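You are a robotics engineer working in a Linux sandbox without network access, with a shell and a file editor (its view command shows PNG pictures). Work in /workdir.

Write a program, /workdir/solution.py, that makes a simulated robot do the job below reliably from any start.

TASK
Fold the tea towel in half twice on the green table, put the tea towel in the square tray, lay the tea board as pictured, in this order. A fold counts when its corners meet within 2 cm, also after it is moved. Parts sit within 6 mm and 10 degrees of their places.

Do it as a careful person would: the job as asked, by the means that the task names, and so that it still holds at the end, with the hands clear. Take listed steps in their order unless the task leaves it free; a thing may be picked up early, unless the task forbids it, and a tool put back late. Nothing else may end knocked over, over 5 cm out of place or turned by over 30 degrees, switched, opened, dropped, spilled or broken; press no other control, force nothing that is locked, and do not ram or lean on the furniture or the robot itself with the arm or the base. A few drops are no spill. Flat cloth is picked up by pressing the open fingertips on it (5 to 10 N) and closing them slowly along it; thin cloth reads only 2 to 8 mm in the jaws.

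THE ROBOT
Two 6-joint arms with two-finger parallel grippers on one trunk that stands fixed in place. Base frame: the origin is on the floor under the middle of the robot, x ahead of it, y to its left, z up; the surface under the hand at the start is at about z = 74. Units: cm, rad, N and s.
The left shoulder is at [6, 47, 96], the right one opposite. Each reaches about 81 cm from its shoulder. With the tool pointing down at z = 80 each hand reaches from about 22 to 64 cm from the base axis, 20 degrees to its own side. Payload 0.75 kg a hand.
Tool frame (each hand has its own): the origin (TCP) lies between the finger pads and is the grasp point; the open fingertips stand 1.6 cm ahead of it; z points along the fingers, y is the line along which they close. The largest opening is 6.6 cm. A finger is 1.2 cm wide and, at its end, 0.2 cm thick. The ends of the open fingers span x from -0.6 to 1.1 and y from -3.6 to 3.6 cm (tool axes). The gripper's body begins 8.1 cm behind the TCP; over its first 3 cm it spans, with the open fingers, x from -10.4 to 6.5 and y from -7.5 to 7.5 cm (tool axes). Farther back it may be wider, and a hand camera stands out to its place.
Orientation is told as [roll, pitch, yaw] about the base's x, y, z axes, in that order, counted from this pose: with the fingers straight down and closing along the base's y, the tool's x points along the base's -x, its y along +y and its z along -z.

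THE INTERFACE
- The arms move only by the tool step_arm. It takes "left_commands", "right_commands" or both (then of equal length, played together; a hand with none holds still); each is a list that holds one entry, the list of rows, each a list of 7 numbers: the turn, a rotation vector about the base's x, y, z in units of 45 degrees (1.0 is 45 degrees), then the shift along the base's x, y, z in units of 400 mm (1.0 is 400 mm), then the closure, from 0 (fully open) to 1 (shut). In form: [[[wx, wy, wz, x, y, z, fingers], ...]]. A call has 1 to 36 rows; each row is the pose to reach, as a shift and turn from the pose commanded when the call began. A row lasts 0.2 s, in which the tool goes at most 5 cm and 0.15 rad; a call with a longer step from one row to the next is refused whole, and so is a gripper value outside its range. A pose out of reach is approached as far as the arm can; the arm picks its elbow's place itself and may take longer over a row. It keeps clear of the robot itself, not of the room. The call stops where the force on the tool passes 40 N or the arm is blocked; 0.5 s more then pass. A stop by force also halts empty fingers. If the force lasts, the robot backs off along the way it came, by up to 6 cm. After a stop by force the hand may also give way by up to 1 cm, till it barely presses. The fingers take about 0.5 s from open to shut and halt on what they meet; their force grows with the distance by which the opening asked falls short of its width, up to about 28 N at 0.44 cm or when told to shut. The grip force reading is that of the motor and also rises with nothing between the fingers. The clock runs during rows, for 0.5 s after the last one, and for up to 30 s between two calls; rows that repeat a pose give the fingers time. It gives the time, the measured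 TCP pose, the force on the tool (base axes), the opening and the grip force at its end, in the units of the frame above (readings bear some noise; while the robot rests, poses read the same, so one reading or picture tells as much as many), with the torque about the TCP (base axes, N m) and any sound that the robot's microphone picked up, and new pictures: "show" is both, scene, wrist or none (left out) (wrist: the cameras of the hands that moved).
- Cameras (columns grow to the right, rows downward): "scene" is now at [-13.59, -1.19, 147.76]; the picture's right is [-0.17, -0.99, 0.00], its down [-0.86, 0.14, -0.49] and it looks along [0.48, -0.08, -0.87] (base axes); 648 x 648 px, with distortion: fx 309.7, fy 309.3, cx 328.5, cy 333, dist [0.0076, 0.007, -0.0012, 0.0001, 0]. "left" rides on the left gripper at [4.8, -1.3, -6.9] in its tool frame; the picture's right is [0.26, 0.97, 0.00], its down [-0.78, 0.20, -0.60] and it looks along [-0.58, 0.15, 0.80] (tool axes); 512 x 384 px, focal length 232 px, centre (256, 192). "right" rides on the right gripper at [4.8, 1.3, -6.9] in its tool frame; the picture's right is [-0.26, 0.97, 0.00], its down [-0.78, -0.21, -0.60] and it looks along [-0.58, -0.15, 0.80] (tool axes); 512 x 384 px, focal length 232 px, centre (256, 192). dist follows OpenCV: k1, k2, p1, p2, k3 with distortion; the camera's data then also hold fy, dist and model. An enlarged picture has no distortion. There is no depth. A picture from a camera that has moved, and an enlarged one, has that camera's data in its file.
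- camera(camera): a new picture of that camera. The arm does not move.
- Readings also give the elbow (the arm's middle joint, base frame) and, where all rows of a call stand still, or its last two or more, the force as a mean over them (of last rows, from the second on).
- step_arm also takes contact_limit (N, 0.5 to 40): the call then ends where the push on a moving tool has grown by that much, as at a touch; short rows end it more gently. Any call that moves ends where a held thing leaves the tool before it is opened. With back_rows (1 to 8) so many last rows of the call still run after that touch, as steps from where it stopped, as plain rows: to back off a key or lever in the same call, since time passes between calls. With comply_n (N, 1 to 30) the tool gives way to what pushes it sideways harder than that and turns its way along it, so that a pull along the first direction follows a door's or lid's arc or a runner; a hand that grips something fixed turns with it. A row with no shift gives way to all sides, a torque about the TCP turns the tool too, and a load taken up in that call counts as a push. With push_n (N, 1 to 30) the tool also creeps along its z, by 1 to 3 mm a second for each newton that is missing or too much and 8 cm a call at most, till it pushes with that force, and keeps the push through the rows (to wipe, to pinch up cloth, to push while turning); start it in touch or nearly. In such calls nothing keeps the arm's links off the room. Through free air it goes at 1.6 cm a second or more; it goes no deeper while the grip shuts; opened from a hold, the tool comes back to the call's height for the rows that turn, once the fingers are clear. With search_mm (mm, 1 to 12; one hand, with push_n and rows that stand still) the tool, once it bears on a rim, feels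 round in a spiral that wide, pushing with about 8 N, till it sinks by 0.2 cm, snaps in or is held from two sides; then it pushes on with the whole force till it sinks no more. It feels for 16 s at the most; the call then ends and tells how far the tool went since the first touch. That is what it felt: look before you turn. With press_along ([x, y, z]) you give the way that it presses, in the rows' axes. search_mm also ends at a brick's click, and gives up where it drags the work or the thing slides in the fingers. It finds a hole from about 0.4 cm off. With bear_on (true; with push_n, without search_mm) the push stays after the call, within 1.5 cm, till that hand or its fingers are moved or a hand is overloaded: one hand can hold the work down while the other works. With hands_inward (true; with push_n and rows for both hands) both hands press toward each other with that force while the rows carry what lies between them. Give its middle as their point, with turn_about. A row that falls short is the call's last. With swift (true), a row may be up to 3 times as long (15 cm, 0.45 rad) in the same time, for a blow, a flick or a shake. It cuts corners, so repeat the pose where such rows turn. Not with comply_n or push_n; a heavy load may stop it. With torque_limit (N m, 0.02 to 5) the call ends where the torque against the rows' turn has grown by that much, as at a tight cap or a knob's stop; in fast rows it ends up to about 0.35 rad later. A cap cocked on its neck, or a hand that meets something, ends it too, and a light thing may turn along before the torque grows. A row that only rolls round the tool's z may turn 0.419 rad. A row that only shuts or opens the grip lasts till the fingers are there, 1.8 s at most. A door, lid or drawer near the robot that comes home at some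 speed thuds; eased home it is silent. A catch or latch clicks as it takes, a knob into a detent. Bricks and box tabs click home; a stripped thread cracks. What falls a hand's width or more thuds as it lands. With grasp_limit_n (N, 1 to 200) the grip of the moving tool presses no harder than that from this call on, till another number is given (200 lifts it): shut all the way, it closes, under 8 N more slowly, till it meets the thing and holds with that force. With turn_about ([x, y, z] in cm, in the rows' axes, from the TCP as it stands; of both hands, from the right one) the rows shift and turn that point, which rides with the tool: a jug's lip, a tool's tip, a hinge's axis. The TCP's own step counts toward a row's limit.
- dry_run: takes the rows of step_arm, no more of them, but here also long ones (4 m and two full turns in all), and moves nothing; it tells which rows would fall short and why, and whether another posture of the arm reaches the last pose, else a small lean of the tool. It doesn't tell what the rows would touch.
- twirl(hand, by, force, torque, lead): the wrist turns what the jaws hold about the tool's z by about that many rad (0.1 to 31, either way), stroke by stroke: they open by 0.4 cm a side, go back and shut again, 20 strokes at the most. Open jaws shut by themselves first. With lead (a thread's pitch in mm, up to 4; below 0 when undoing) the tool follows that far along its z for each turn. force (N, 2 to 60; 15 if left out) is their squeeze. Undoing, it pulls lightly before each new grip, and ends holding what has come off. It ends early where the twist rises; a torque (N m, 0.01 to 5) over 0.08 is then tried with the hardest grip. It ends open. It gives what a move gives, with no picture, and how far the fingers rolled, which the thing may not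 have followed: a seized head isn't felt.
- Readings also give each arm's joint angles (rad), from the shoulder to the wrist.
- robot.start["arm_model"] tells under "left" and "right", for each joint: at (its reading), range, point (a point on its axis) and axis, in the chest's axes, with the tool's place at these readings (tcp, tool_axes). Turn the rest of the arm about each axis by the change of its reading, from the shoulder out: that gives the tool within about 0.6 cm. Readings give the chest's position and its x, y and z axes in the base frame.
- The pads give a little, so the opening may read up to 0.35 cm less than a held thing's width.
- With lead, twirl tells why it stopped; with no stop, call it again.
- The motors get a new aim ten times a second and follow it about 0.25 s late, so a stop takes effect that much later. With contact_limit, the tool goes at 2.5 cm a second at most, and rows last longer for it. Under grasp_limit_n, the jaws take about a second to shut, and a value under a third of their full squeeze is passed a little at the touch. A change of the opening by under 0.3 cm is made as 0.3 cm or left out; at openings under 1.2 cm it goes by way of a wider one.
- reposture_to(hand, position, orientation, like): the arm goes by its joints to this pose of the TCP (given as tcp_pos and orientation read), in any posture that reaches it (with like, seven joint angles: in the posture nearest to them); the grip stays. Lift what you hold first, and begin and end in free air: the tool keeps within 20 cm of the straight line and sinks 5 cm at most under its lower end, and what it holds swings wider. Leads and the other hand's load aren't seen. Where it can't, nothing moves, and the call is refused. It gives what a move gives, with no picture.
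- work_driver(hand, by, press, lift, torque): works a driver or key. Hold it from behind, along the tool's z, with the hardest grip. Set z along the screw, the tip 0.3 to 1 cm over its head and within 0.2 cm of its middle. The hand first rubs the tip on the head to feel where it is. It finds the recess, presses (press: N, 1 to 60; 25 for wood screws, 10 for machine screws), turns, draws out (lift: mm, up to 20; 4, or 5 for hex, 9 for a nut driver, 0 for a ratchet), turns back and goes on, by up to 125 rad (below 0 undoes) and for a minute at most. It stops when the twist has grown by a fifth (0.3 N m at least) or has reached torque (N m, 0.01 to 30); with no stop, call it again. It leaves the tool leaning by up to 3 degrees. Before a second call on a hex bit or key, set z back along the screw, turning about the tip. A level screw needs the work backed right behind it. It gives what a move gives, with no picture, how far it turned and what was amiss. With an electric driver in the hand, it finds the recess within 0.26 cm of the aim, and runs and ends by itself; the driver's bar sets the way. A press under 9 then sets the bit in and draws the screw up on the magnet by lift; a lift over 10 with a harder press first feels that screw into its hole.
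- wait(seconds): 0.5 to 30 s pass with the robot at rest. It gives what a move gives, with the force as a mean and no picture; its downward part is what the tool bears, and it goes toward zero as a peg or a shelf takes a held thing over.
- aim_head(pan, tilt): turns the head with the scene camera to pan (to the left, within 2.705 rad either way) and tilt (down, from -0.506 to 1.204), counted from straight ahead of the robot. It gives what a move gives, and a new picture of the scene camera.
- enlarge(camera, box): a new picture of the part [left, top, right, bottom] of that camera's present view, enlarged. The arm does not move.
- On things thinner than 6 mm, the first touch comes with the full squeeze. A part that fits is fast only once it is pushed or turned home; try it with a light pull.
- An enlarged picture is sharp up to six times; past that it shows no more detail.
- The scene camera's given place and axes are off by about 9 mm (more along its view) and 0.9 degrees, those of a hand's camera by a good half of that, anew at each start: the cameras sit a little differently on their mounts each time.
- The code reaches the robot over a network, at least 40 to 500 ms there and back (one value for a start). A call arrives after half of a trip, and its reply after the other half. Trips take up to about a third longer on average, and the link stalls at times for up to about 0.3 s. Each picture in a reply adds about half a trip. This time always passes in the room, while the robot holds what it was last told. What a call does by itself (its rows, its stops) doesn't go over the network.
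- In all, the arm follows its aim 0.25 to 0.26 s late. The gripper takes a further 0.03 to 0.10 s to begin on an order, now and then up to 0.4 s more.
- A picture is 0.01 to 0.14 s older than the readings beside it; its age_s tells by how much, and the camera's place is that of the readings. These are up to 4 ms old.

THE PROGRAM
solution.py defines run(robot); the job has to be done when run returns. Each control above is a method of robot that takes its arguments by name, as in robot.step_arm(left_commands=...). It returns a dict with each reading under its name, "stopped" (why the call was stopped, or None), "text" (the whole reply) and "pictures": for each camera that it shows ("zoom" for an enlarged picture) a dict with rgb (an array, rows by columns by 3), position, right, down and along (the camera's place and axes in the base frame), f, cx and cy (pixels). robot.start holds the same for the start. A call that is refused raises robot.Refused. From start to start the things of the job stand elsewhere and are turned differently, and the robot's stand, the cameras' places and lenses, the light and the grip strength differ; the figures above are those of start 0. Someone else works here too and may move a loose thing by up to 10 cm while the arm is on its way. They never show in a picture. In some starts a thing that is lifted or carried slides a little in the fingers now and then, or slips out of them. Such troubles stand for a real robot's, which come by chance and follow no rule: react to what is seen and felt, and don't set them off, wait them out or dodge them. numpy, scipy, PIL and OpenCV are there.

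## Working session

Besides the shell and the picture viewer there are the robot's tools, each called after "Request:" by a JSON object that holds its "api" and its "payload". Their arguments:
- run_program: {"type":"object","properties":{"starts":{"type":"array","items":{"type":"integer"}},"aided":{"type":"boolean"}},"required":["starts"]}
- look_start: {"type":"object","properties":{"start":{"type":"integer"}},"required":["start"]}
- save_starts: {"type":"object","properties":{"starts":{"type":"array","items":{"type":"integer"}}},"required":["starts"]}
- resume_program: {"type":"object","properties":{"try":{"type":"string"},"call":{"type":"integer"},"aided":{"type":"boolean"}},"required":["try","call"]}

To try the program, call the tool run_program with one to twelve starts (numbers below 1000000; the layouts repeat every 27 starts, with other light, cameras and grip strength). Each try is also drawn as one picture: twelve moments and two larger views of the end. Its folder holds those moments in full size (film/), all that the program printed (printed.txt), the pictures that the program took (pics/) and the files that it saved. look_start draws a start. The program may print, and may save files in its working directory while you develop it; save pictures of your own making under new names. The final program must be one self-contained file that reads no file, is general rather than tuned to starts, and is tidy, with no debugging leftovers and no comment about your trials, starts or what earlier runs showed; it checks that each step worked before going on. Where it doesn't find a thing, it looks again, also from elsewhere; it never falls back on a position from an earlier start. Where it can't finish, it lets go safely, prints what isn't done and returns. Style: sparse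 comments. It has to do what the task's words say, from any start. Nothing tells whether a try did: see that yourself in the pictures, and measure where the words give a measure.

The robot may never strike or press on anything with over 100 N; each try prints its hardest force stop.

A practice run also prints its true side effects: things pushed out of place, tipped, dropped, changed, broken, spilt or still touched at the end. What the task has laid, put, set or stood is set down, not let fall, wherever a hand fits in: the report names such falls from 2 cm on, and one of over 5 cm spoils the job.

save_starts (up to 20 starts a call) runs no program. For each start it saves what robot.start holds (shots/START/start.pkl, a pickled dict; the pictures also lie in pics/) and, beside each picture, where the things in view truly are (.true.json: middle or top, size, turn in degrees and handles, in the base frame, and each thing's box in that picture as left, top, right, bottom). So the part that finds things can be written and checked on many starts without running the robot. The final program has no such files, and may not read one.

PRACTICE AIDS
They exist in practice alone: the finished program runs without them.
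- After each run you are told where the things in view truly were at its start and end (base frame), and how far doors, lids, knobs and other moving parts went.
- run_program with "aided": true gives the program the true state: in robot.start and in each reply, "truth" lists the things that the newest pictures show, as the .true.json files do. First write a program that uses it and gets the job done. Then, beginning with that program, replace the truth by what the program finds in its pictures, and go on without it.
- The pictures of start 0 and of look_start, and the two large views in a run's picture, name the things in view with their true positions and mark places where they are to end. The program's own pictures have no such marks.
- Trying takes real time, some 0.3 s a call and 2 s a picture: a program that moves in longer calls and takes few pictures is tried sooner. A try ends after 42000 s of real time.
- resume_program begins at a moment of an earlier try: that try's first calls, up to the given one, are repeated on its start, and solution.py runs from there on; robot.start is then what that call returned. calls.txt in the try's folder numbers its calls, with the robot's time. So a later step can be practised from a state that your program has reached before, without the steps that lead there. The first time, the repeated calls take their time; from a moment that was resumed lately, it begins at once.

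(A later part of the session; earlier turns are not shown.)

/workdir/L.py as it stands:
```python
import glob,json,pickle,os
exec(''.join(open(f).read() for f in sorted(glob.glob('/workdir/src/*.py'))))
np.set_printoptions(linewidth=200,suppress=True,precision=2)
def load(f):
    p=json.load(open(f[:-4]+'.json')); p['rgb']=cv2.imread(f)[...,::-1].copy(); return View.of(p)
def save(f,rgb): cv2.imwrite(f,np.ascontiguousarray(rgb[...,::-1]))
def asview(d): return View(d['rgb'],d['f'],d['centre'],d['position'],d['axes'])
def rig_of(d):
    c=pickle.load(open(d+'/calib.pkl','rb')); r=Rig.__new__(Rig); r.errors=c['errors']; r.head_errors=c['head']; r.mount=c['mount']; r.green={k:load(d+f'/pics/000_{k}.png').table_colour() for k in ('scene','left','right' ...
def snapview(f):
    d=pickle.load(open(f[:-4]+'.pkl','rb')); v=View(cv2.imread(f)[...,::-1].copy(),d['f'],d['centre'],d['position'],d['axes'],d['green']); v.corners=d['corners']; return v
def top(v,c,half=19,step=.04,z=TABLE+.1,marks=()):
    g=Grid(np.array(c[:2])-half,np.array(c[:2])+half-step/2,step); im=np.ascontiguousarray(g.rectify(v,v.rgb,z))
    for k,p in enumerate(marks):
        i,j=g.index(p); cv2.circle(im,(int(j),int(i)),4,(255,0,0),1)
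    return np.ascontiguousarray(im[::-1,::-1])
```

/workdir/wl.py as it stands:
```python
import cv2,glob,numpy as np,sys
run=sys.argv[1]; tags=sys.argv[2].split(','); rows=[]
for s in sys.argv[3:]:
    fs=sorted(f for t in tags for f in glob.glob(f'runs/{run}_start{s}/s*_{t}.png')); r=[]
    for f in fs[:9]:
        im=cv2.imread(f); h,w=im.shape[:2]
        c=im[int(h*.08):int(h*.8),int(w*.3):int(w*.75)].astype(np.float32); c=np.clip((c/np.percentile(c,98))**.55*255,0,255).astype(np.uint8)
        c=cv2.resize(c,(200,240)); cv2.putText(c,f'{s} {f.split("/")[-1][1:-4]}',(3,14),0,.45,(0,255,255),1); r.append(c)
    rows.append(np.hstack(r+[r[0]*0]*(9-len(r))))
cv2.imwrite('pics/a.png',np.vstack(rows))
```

```bash
cd /workdir; sed -n 330,461p src/a_core.py; sed -n 1,60p src/e_porter.py
```

```text
    def opening(self, hand):
        return self.reading[hand + "_opening"]

    def true_camera(self, camera, view, errors=None):
        """Where a camera really is, given the place that came with its picture."""
        if camera == "scene":
            errors = self.head_errors if errors is None else errors
            return view.position + errors[3:], turn(errors[:3]) @ view.axes
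        errors = self.errors[camera] if errors is None else errors
        offset, turned = self.mount[camera]
        axes = view.axes @ turned.T
        position, axes = true_pose(camera, view.position - axes @ offset, axes, errors)
        return position + axes @ (offset + errors[9:12]), axes @ turned @ turn(errors[6:9])

    def calibrated(self, camera, view):
        return view.placed(*self.true_camera(camera, view), self.green[camera])

    def camera_now(self, camera):
        lens = self.lens[camera]
        if camera != "scene":
            position, axes = self.read_pose(camera)
            lens = lens.placed(position + axes @ self.mount[camera][0], axes @ self.mount[camera][1])
        return self.calibrated(camera, lens)

    def aim_head(self, pan, tilt):
        self.reading = self.robot.aim_head(pan=pan, tilt=tilt)
        self.lens["scene"] = View.of(self.reading["pictures"]["scene"])

    def raw_look(self, camera, points, margin=0.0):
        """A picture enlarged on some points, with a margin in cm round them."""
        lens = self.camera_now(camera)
        size = np.array(lens.rgb.shape[1::-1])
        points = np.reshape(points, (-1, 3))
        pixels, pad = lens.project(points), margin * lens.pixels_per_cm(points)[:, None]
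        low, high = (pixels - pad).min(0), (pixels + pad).max(0)
        box = size * np.clip(np.max((high - low) / size), 1 / 6, 1)
        if box[0] > 0.9 * size[0] and camera != "scene":
            return View.of(self.robot.camera(camera=camera)["pictures"][camera])
        corner = np.clip((low + high - box) / 2, 0, size - box)
        reply = self.robot.enlarge(camera=camera, box=[int(v) for v in (*corner, *(corner + box))])
        return View.of(reply["pictures"]["zoom"])

    def look(self, camera, points, margin=0.0):
        return self.calibrated(camera, self.raw_look(camera, points, margin))

    def raw_panorama(self):
        """The whole work area as one sharp picture of the scene camera."""
        tiles = [self.raw_look("scene", at([[21, y + 19], [21, y - 19], [96, y]], TABLE), 2) for y in (-44, -6, 32)]
        f = max(tile.f for tile in tiles)
        lows = [-tile.centre * f / tile.f for tile in tiles]
        highs = [low + np.array(tile.rgb.shape[1::-1]) * f / tile.f for low, tile in zip(lows, tiles)]
        origin = np.min(lows, 0)
        size = tuple((np.max(highs, 0) - origin).astype(int).tolist())
        canvas = np.zeros((size[1], size[0], 3), np.uint8)
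        for tile, low in zip(tiles, lows):
            affine = np.c_[np.eye(2) * f / tile.f, low - origin]
            covered = cv2.warpAffine(np.full(tile.rgb.shape[:2], 255, np.uint8), affine, size) == 255
            canvas[covered] = cv2.warpAffine(tile.rgb, affine, size)[covered]
        return View(canvas, f, -origin, tiles[0].position, tiles[0].axes)

    def joints(self, hand):
        return inverse(hand, *self.read_pose(hand))

    def play(self, tracks, **options):
        """Run rows of true (position, axes, closure) for one or both hands; tells why it stopped."""
        before = {hand: self.joints(hand) for hand in tracks}
        aims, ends = {}, {}
        for hand, rows in tracks.items():
            q = before[hand]
            slack = np.clip(q - sag(q) - self.aim[hand], -friction(q), friction(q))
            aims[hand] = [(*forward(hand, q - slack - sag(q)), self.closure[hand])]
            for position, axes, closure in rows:
                last, q = q, inverse(hand, *nominal_pose(hand, position, axes, self.errors[hand]))
                slack = np.clip(slack - 8 * wrap(q - last), -friction(q), friction(q))
                aims[hand].append((*forward(hand, q - slack - sag(q)), closure))
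            ends[hand] = q, slack
        stopped = self.send(within_limits(aims), options)
        for hand in tracks:
            q, (end, slack) = self.joints(hand), ends[hand]
            slid = (np.abs(q - before[hand]) > 0.004) & (np.abs(slack) >= friction(end)) | ("push_n" in options)
            self.aim[hand] = q - sag(q) - np.clip(slack + ~slid * (q - end), -friction(q), friction(q))
        return stopped

    def send(self, aims, options):
        for first in range(0, len(next(iter(aims.values()))) - 1, 36):
            commands = {}
            for hand, rows in aims.items():
                (position, axes, _), *rows = rows[first:first + 37]
                commands[hand + "_commands"] = [[
                    [*(turn_vector(a @ axes.T) / (np.pi / 4)).tolist(), *((p - position) / 40).tolist(),
                     float(np.clip(closure, 0, 1))] for p, a, closure in rows]]
                self.closure[hand] = rows[-1][2]
            self.reading = self.robot.step_arm(**commands, **options)
            if self.reading["stopped"]:
                return self.reading["stopped"]
        return None

    def move(self, goals, speed=4.2, spin=0.125, rows=1, **options):
        """Go through waypoints (position, axes, opening) in straight lines; None keeps a value."""
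        state = {}
        for hand in goals:
            position, axes = self.pose(hand)
            state[hand] = np.r_[position, lean_and_yaw(hand, position, axes), self.closure[hand]]
        tracks = {hand: [] for hand in goals}
        for waypoints in zip(*goals.values()):
            ends = {}
            for hand, (position, axes, opening) in zip(goals, waypoints):
                end = ends[hand] = state[hand].copy()
                if position is not None:
                    end[:3] = position
                if axes is not None:
                    end[3:6] = lean_and_yaw(hand, end[:3], axes)
                if opening is not None:
                    end[6] = 1 - opening / JAW
            count = int(np.ceil(max(rows, *(max(norm((ends[h] - state[h])[:3]) / speed,
                                                norm((ends[h] - state[h])[3:6]) / spin) for h in goals))))
            for hand in goals:
                for s in np.linspace(state[hand], ends[hand], count + 1)[1:]:
                    tracks[hand].append((s[:3], turn([s[3], s[4], 0]) @ tool(s[5]), s[6]))
            state = ends
        return self.play(tracks, **options)

    def go(self, hand, position=None, axes=None, opening=None, **options):
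        return self.move({hand: [(position, axes, opening)]}, **options)

    def park(self, hands=HANDS):
        goals = {}
        for hand in hands:
            position = self.position(hand)
            raised = at(position, max(position[2], 92))
            goals[hand] = [(raised, None, None), (PARK[hand], tool(bearing(hand, PARK[hand])), JAW)]
        self.move(goals)


# ---------------------------------------------------------------- planning grasps and ways

LEANS = np.radians([0, 10, 20, 30, 38, 45, 50, 55, 60])
YAWS = np.radians(np.arange(0, 360, 10))


@cache
def gripper_points(opening):
    """Points on the gripper's hull in tool axes, each with how far it lies behind the fingertips."""
    points = [[x, side * (opening / 2 + y), TIP - back] for back in (0, 0.7, 1.4, 2.2, 3.5, 5, 6.5, 8) for side in (1, -1)
              for x in (-0.6 - 0.1 * back, 0, 0.6 + 0.22 * back) for y in (0, 0.3 + 0.33 * back)]
    points += [[x, y, -6.4] for x in (3.0, 6.5) for y in (-2.5, 0, 2.5)]
    points += [[x, y, z] for x in (-3.5, 0, 3.5) for y in (-7.5, -5.2, 5.2, 7.5) for z in (-8.1, -12)]
    points += [[x, y, z] for z, back in ((-8.1, -10.4), (-10.7, -10.4), (-13.3, -12.3), (-16, -12.3))
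               for x in np.linspace(back, 6.5, 8) for y in (-3.3, 0, 3.3)]
    points += [[x, y, z] for x in (-5, 0, 5) for y in (-4, 0, 4) for z in (-19, -22.5)]
    return np.array(points), np.minimum(TIP - np.array(points)[:, 2], 9)


class Room:
    """Tells how far the gripper stays from a map of heights."""

    def __init__(self, heights):
        self.levels = TABLE + np.r_[np.arange(0, 10, 0.25), 20]
        self.gaps = np.stack([MAP.distance_to(heights > level + 0.01) for level in self.levels]) - MAP.step / 2

    def spare(self, position, axes, opening):
        points, back = gripper_points(opening)
        points = position + points @ axes.T
        level = np.searchsorted(self.levels, points[:, 2] + 0.05 - 0.1 * back) - 1
        gaps = self.gaps[(np.maximum(level, 0), *MAP.index(points))]
        return np.where((level < 0) & (back > 2), -1, gaps - 0.08 * back).min()


def grasp_pose(thing, lean, yaw):
    kind, axes = thing.kind, tool(yaw, lean, yaw)
    height = kind.grip + (0.1 if kind is POT else 0.3) * np.sin(lean)
    return thing.foot + height * UP + (kind.depth - TIP) * axes[:, 2], axes


def grasp_costs(hand, thing, room):
    """What each grasp costs, by lean and by yaw from the thing's own; infinite if blocked or out of reach."""
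    costs = np.full((len(LEANS), len(YAWS)), np.inf)
    distance = norm((thing.foot - SHOULDER[hand])[:2])
    off = np.abs(wrap(thing.yaw + YAWS - bearing(hand, thing.foot)))
    for row, lean in enumerate(LEANS):
        near_enough = np.hypot(distance - 22 * np.sin(lean) * np.cos(off), 20 * np.sin(lean) * np.sin(off)) < 60
        for column in np.flatnonzero(near_enough & (off < (1.5 if row and distance > 40 else 2.7))):
            position, axes = grasp_pose(thing, lean, thing.yaw + YAWS[column])
            spare = room.spare(position, axes, thing.kind.jaws())
            effort = strain(hand, position, axes) if spare > 0.1 else 1
            if effort < 1:
                costs[row, column] = 1.5 * effort ** 2 + 3 * max(0, 1 - spare) + 0.15 * off[column]
    return costs + LEANS[:, None] * (1.5 if thing.kind in (CUP, INFUSER, LID) else 2.5)


@dataclass
class Plan:
```

```bash
cd /workdir; sed -n 292,470p src/h_folder.py
```

```text
                grip = grips[hand]
                yaw = grip.yaw + part * (spin + wrap(-side * np.pi / 2 - spin - grip.yaw))
                lean = blend(grip.lean, -side * inward_lean(span) * across, min(1, 2 * part))
                steps[-1][hand] = holding(hand, xy + side * span / 2 * across, height, yaw, lean)
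        return steps

    def raised(self, step):
        """A step with each hand lifted a little where it would touch something."""
        rises = np.arange(0, 3.6, 0.5)
        return {hand: (position + next((rise for rise in rises if self.room.spare(position + rise * UP, axes, 3.0) > 0.3), 0) * UP, axes)
                for hand, (position, axes) in step.items()}

    def laying(self, span, sense):
        """The cost and the poses of a stroke that lays the hanging towel down, as long as the hands reach.

        Coming down, the hands point onward and go back a little, so that the hem does not get under the towel.
        """
        drop = TOWEL - INSET - 1.7
        parts = np.array([0, 0, 0.04, 0.17, 0.35, 0.58, 0.78, 0.9, 1.03, 1.02, 0.96])
        heights = (drop + 5, drop + 5, drop + 2.8, drop, drop - 3.7, drop - 8.2, 10.5, 7.5, 4.2, 2.2, 0.9)
        tilts = sense * np.array([0, 0, 0, 0, 0, 0.15, 0.35, 0.55, 0.7, 0.65, 0.1])
        edge = self.edge - self.place[0]
        ends = sense * np.array([-17, 9.3])
        best = np.inf, None
        for shift, share in product((0, 1.5, 3, 4.5, 7, 10), (1.0, 0.5)):
            first, last = np.maximum(ends - shift, np.minimum(ends, edge + (0.5 if sense > 0 else 8.5)))
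            level = [self.hanging(ahead, height, span, tilt)
                     for ahead, height, tilt in zip(blend(first, last, parts), heights, share * tilts)]
            steps = list(map(self.raised, level))
            cost = self.effort(steps, 3.0) + 0.2 * shift + 0.6 * (np.ptp(ends) - abs(last - first)) + 3 * (1 - share)
            cost += 0.6 * sum(steps[-1][hand][0][2] - level[-1][hand][0][2] for hand in HANDS)
            best = (cost, steps) if cost < best[0] else best
            if best[0] < 0.2 * shift + 1.5:
                break
        return best

    def plan_spreading(self, cloth, flip=False, crosswise=0.0):
        """The best way to lift the towel with both hands: the grips, the sense of the stroke, whether it is taut."""
        @cache
        def ways(hand, index, sector):
            xy = cloth.outline[index] + INSET * left_of(cloth.tangents[index])
            return self.grips_at(hand, xy, sector * 0.05, (0.0, -0.25, 0.25, -0.5, 0.5))[:16]

        strokes = {sense: self.laying(18.0, sense)[0] + 2.5 * (sense < 0) for sense in (1, -1)}
        best, plan = -np.inf, None
        for worth, first, second, taut in islice(cloth.pairs(crosswise), 120):
            if worth < best + 2:
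                break
            along = angle_of(cloth.outline[second] - cloth.outline[first])
            yaws = along + np.clip(wrap(angle_of(cloth.tangents[[first, second]]) - along), -0.5, 0.5) + [0, np.pi]
            for side, hands in ((1, HANDS[::-1]), (-1, HANDS)):
                if side * np.sin(along) < -0.35:
                    continue
                sense = -side if flip else side
                choices = {hand: ways(hand, index, round(yaw / 0.05)) for hand, index, yaw in zip(hands, (first, second), yaws)}
                for cost, grips in islice(together(**choices), 3):
                    cost += self.effort(self.lifting(grips, cloth.middle), 0.5) + strokes[sense] - min(strokes.values())
                    if worth - cost > best:
                        best, plan = worth - cost, (grips, sense, taut)
        return plan

    def span(self):
        return norm(self.tips("left") - self.tips("right"))

    def stretch(self):
        """Draw the hands apart till the cloth between them holds them back."""
        span = self.span()
        while span < 23 and all(map(self.holds, HANDS)):
            before = span
            stopped = not self.follow([self.hanging(0, 30, span + 2)], rows=3)
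            span = self.span()
            if stopped or span < before + 1.0:
                return span - 1.0
        return span

    def spread_by_two(self, cloth, grips, sense, taut):
        """Lift the towel with both hands and lay it down in one stroke that smooths it."""
        if self.pinch(grips, 3.4) and self.lift(self.lifting(grips, cloth.middle)):
            _, stroke = self.laying(self.span() if taut else self.stretch(), sense)
            if stroke and all(map(self.holds, HANDS)) and self.follow(stroke, speed=2.2):
                return self.unpinch(3.0 * sense * AHEAD)
        return self.put_down()

    def touches(self, hand, xy, floor=TABLE):
        """The ways to press a fingertip on a point with their costs, the best first."""
        return self.grips_at(hand, xy, bearing(hand, xy), (0.0, -0.4, 0.4, -0.8, 0.8), floor=floor)

    def slide(self, grips, shifts):
        """Press fingertips on the cloth and slide each through its shifts."""
        rig = self.rig
        self.hover(grips, 0.8)
        if self.press(grips, 3.0):
            ways = {hand: rig.position(hand) + at(np.atleast_2d(shifts[hand]), 0.0) for hand in grips}
            speed = np.clip(max(np.abs(shift).max() for shift in shifts.values()) / 10, 0.5, 1.2)
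            rig.move({hand: [(point, None, None) for point in way] for hand, way in ways.items()},
                     speed=speed, push_n=3.0, **PRESSING)
        self.leave(list(grips))

    def smooth(self, cloth, tried):
        """Pull the ends of a side apart that lie too near to each other; tells whether there is such a side."""
        ends = cloth.ends.copy()
        ends[cloth.ears] = cloth.corners[cloth.ears]
        points = ends + (2.2 + 2 * np.isin(range(4), cloth.ears))[:, None] * unit(cloth.middle - ends)
        touches = [{hand: self.touches(hand, point)[:12] for hand in HANDS} for point in points]
        plans = []
        for first, second in permutations(range(4), 2):
            slack = TOWEL - min(norm(ends[first] - ends[second]), norm(cloth.corners[first] - cloth.corners[second]) + 0.2)
            outward, side = unit(points[first] - points[second]), frozenset((first, second))
            if (first - second) % 2 == 0 or not 0.7 + 0.8 * bool(cloth.ears) < slack < tried.get(side, np.inf) - 0.3:
                continue
            for cost, grips in islice(together(touches[first]["left"], touches[second]["right"], 4.0), int(outward[1] > -0.5)):
                shifts = {hand: sense * (slack / 2 + 1.3) * outward for hand, sense in SIDE.items()}
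                plans.append((0.3 * cost - slack, side, slack, grips, shifts))
            for hand in HANDS if slack > 1.5 else ():
                for cost, grip in touches[first][hand][:1]:
                    plans.append((6 + 0.3 * cost - 0.5 * (outward @ AHEAD), side, slack, {hand: grip}, {hand: min(slack + 1, 6) * outward}))
        for _, side, slack, grips, shifts in sorted(plans, key=lambda plan: plan[0]):
            if self.effort([{hand: replace(grip, xy=grip.xy + 0.6 * shifts[hand]).pose() for hand, grip in grips.items()}], 0.8) < np.inf:
                tried[side] = slack
                self.slide(grips, shifts)
                return True
        return False

    def rub(self, cloth, ear):
        """Roll out a corner that is turned over on top, while the other hand holds the towel down."""
        corner = cloth.corners[ear]
        outward, lack = unit(corner - cloth.middle), norm(cloth.outline - corner).min()
        shift = (2 * lack + 1) * outward
        plans = []
        for hand, turned in product(HANDS, (0.0, -0.3, 0.3)):
            start, pin = corner - (2 * lack - 0.3) * outward, corner - 25 * heading(angle_of(outward) + turned)
            ways = {hand: [(cost + self.effort([{hand: replace(grip, xy=start + 0.7 * shift).pose()}], 0.8), grip)
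                           for cost, grip in self.touches(hand, start)[:25]], other(hand): self.touches(other(hand), pin)[:12]}
            plans += [(cost + 3 * abs(turned), hand, grips) for cost, grips in islice(together(**ways, gap=4.0), 1) if cost < np.inf]
        for _, hand, grips in sorted(plans, key=lambda plan: plan[0])[:1]:
            self.slide(grips, {hand: shift, other(hand): np.zeros(2)})
        return bool(plans)

    def cure(self, cloth, tried):
        """Do something against the flaws of the open towel; tells whether anything was left to try."""
        if self.smooth(cloth, tried):
            return True
        for ear in cloth.ears:
            if ear not in tried and "comb" not in tried:
                tried[ear] = 0
                if self.rub(cloth, ear):
                    return True
        if "comb" in tried or not self.comb(cloth):
            return False
        tried.clear()
        tried["comb"] = 0
        return True

    def drag(self, points, shifts):
        """Slide the whole towel by a point for each hand; tells whether the hands reach that."""
        def reachable(hand, point, way):
            ways = [(cost + self.effort([{hand: replace(grip, xy=point + shift).pose()} for shift in way], 0.8), grip)
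                    for cost, grip in self.touches(hand, point)[:25]]
            return [way for way in ways if way[0] < np.inf]

        for _, grips in islice(together(*map(reachable, HANDS, points, shifts)), 1):
            self.slide(grips, dict(zip(HANDS, shifts)))
            return True
        return False

    def swivel(self, cloth, sense):
        """Give the towel a quarter turn on the spot."""
        for share in (0.72, 0.6, 0.5):
            arms = share * (cloth.corners[[3, 1] if sense > 0 else [0, 2]] - cloth.middle)
            angles = angle_of(arms)[:, None] + sense * np.linspace(0, np.pi / 2, 6)[1:]
            if self.drag(cloth.middle + arms, norm(arms)[:, None, None] * heading(angles) - arms[:, None]):
                return True
        return False

    def comb(self, cloth):
        """Slide a hem out over the table's edge and back: the edge turns out a corner that is tucked under."""
        if not cloth.ears or min(cloth.ears) > 1 and not self.swivel(cloth, 1 if 3 in cloth.ears else -1):
            return False
        if min(cloth.ears) > 1:
```

```bash
cd /workdir; python3 wl.py 072 gathL,tookL,hangL,landL 3 30 39 57 12
```

```text
(no output)
```

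View /workdir/pics/a.png

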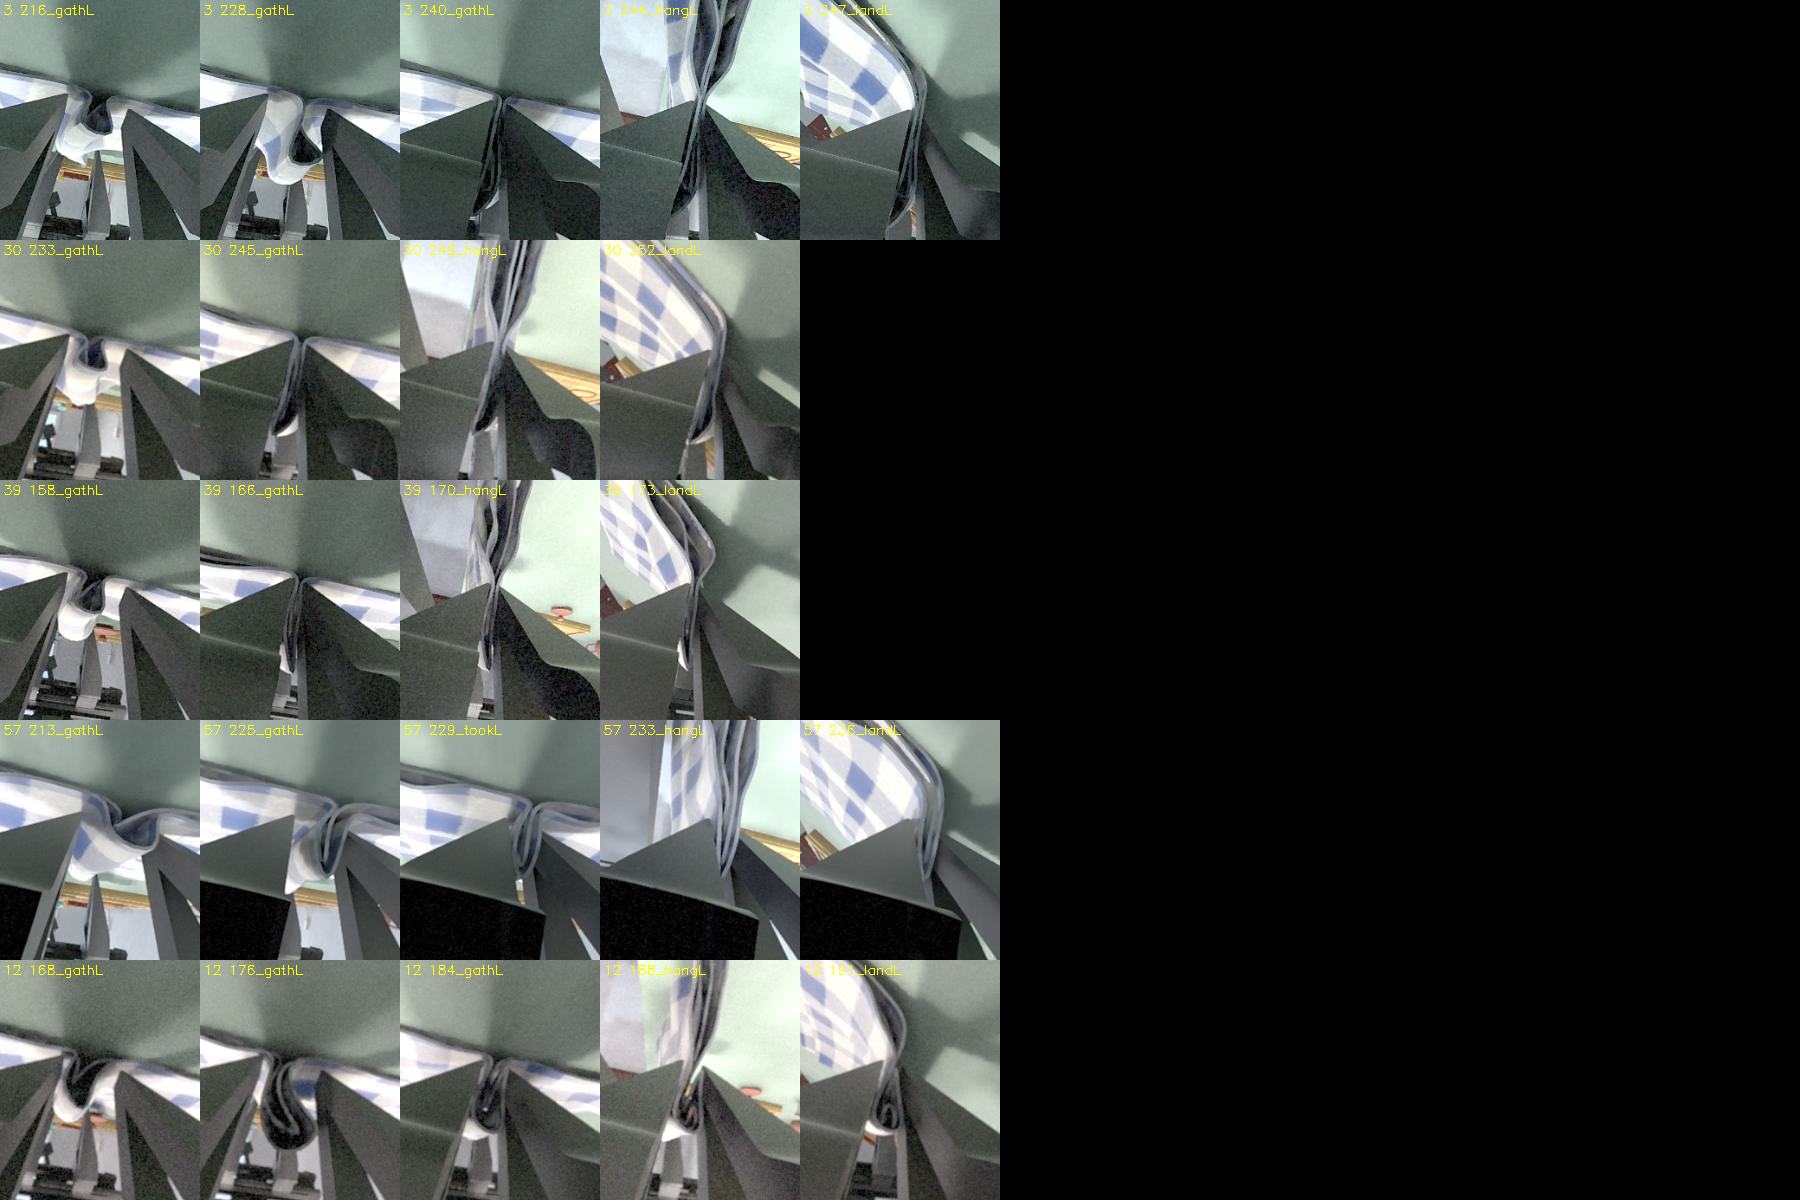

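```bash
cd /workdir; cat seq.py | head -30; N=10 python3 seq.py 072 14 41 68 95; for s in 14 41; do echo == $s; grep -v "^      " runs/072_start$s/log.txt | grep -v "STATE\|adjust" | cut -c1-200 | tail -32; done
```

```text
# seq.py RUN starts... : rows of top views of the snaps
from L import *
import sys
def snapcloth(f):
    d=pickle.load(open(f[:-4]+'.pkl','rb')); v=snapview(f); o=np.unpackbits(d['others'])[:v.rgb.shape[0]*v.rgb.shape[1]].reshape(v.rgb.shape[:2])>0
    g=np.unpackbits(d['ground'])[:MAP.xy[...,0].size].reshape(MAP.shape)>0 if 'ground' in d else np.ones(MAP.shape,bool)
    return v,Cloth(v,d['middle'],d['floor'],o,g)
def row(d,n,size=260,half=21,skip=0):
    ims=[]
    for f in sorted(glob.glob(d+'/s[0-9]*.png'))[skip:][:n]:
        v=snapview(f); c=v.corners.mean(0) if v.corners is not None else [44,0]
        im=top(v,c,half,2*half/size); im=cv2.resize(im,(size,size)); cv2.putText(im,d.split('start')[1]+':'+os.path.basename(f)[1:-4]+' (%.0f,%.0f)'%tuple(c[:2]),(3,14),0,.45,(255,255,0),1); ims.append(im)
    return np.hstack(ims+[np.zeros((size,size,3),np.uint8)]*(n-len(ims)))
if __name__=='__main__':
    n=int(os.environ.get('N',6)); save('pics/a.png',np.vstack([row(f'runs/{sys.argv[1]}_start{s}',n,int(os.environ.get('S',260)),int(os.environ.get('H',21)),int(os.environ.get('K',0))) for s in sys.argv[2:]]))
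== 14
   plan 22.7 (1, np.False_)
#92 t=143.2 pinch True [('left', array([48.58,  4.67]), 289, 36, 'tip-aim', array([ 0.06, -0.18,  0.27]), 0.49), ('right', array([45.8 , -8.02]), 66, 30, 'tip-aim', array([ 0.28, -0.02,  0.38]), 0.43)
#94-99 t=154.6 rt=738 stretch  -> 19.86
#100-104 t=170.8 rt=872 unpinch [3. 0.] -> None
#109 t=171.8 rt=886 SNAP [[35.4, 17.4, 0.2], [32.9, -10.7, 1.2], [56.8, -13.2, 0.1], [57.0, 14.7, 0.1]] top 76.2
   area 0.80 ears []
#110-110 t=175.1 rt=889 lies_flat  1.10 -> False
   slide [('left', array([55.74, 12.73]), np.float64(0.21), array([ 4.66, -0.64])), ('right', array([36.89, 15.33]), np.float64(0.73), array([-4.66,  0.64]))]
#110-117 t=192.5 rt=966 smooth  {} -> True
#122 t=193.5 rt=979 SNAP [[31.5, 17.4, 0.2], [31.0, -10.0, 1.2], [54.7, -12.6, 0.1], [59.7, 15.3, 0.1]] top 76.1
   area 0.91 ears []
#123-123 t=196.8 rt=983 lies_flat  1.10 -> False
   slide [('left', array([33.3 , -8.44]), np.float64(0.38), array([-3.96,  0.46])), ('right', array([ 53.54, -10.76]), np.float64(0.21), array([ 3.96, -0.46]))]
#123-130 t=212.3 rt=1079 smooth  {frozenset({0, 3}): np.float64(6.803023992525922)} -> True
#135 t=213.4 rt=1097 SNAP [[31.2, 18.6, 0.2], [28.0, -9.5, 0.9], [55.5, -13.4, 0.1], [59.1, 14.8, 0.1]] top 74.9
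   area 0.99 ears []
#136-136 t=216.5 rt=1102 lies_flat  1.10 -> False
   slide [('left', array([30.17, -8.  ]), np.float64(0.21), array([-1.79,  0.27])), ('right', array([ 54.3, -11.6]), np.float64(0.21), array([ 1.79, -0.27]))]
#136-143 t=230.9 rt=1206 smooth  {frozenset({0, 3}): np.float64(6.803023992525922), frozenset -> True
#148 t=231.9 rt=1219 SNAP [[31.2, 18.7, 0.2], [28.1, -9.7, 0.9], [55.7, -13.4, 0.1], [59.1, 14.7, 0.1]] top 74.9
   area 0.99 ears [1]
#149-149 t=235.7 rt=1222 lies_flat  1.10 -> False
#149-149 t=235.7 rt=1222 smooth  {frozenset({0, 3}): np.float64(6.803023992525922), frozenset -> False
   slide [('left', array([47.53,  5.68]), np.float64(0.21), array([0., 0.])), ('right', array([28.73, -8.48]), np.float64(0.0), array([-2.21, -1.66]))]
#149-156 t=251.3 rt=1298 rub  1 -> True
#161 t=252.3 rt=1311 SNAP [[30.6, 18.0, 0.2], [26.8, -9.9, 1.0], [54.2, -13.7, 0.1], [59.0, 14.4, 0.1]] top 75.0
   area 0.97 ears []
#162-162 t=255.7 rt=1314 lies_flat  1.10 -> False
#162-162 t=255.7 rt=1314 smooth  {frozenset({0, 3}): np.float64(6.803023992525922), frozenset -> False
#162-162 t=255.7 rt=1314 comb  -> False
#162-162 t=255.7 rt=1314 lies_flat  1.55 -> False
>>> enough
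== 41
   area 0.97 ears [1, 3]
#126-126 t=232.3 rt=1125 lies_flat  1.10 -> False
#126-126 t=232.3 rt=1125 smooth  {frozenset({1, 2}): np.float64(3.1856819401132555)} -> False
   slide [('left', array([47.63,  4.06]), np.float64(0.21), array([0., 0.])), ('right', array([ 31.52, -11.42]), np.float64(0.21), array([-2.85, -2.74]))]
#126-133 t=248.5 rt=1260 rub  1 -> True
#138 t=249.8 rt=1275 SNAP [[29.1, 13.6, 0.1], [29.0, -14.1, 1.1], [56.3, -14.5, 0.1], [57.1, 13.8, 0.1]] top 75.1
   area 0.95 ears [3]
#139-139 t=254.9 rt=1279 lies_flat  1.10 -> False
   slide [('left', array([ 31.27, -12.6 ]), np.float64(0.52), array([-2.32,  0.02])), ('right', array([ 54.75, -12.86]), np.float64(0.21), array([ 2.32, -0.02]))]
#139-146 t=271.6 rt=1351 smooth  {frozenset({1, 2}): np.float64(3.1856819401132555), 1: 0} -> True
#151 t=272.9 rt=1370 SNAP [[29.0, 13.7, 0.1], [28.3, -14.1, 1.0], [56.0, -15.2, 0.1], [56.8, 13.3, 0.1]] top 75.0
   area 0.97 ears []
#152-152 t=278.2 rt=1374 lies_flat  1.10 -> False
   slide [('left', array([ 30.57, -12.6 ]), np.float64(0.52), array([-2.06,  0.07])), ('right', array([ 54.51, -13.44]), np.float64(0.21), array([ 2.06, -0.07]))]
#152-159 t=295.4 rt=1445 smooth  {frozenset({1, 2}): np.float64(2.031951895001491), 1: 0} -> True
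#164 t=296.6 rt=1463 SNAP [[28.9, 13.7, 0.1], [28.2, -14.3, 1.1], [55.7, -15.5, 0.1], [56.6, 13.0, 0.1]] top 75.1
   area 0.97 ears []
#165-165 t=301.8 rt=1467 lies_flat  1.10 -> False
   slide [('left', array([30.73, 11.96]), np.float64(0.21), array([0.02, 1.73])), ('right', array([ 30.39, -12.8 ]), np.float64(0.21), array([-0.02, -1.73]))]
#165-172 t=317.0 rt=1531 smooth  {frozenset({1, 2}): np.float64(1.514360173962352), 1: 0} -> True
#177 t=318.4 rt=1549 SNAP [[29.1, 14.3, 0.2], [28.0, -13.8, 0.9], [55.7, -15.5, 0.1], [56.6, 13.0, 0.1]] top 75.1
   area 0.97 ears []
#178-178 t=323.4 rt=1553 lies_flat  1.10 -> False
   slide [('left', array([55.26, 11.31]), np.float64(0.38), array([ 1.82, -0.1 ])), ('right', array([30.91, 12.62]), np.float64(0.52), array([-1.82,  0.1 ]))]
#178-185 t=340.5 rt=1656 smooth  {frozenset({1, 2}): np.float64(1.514360173962352), 1: 0, fro -> True
#190 t=342.0 rt=1684 SNAP [[29.4, 14.3, 0.2], [27.9, -13.7, 0.9], [55.5, -15.4, 0.1], [57.5, 12.8, 0.1]] top 74.9
   area 0.98 ears []
#191-191 t=346.8 rt=1689 lies_flat  1.10 -> False
#191-191 t=346.8 rt=1689 smooth  {frozenset({1, 2}): np.float64(1.514360173962352), 1: 0, fro -> False
#191-191 t=346.8 rt=1689 comb  -> False
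#191-191 t=346.8 rt=1689 lies_flat  1.55 -> False
>>> enough
```

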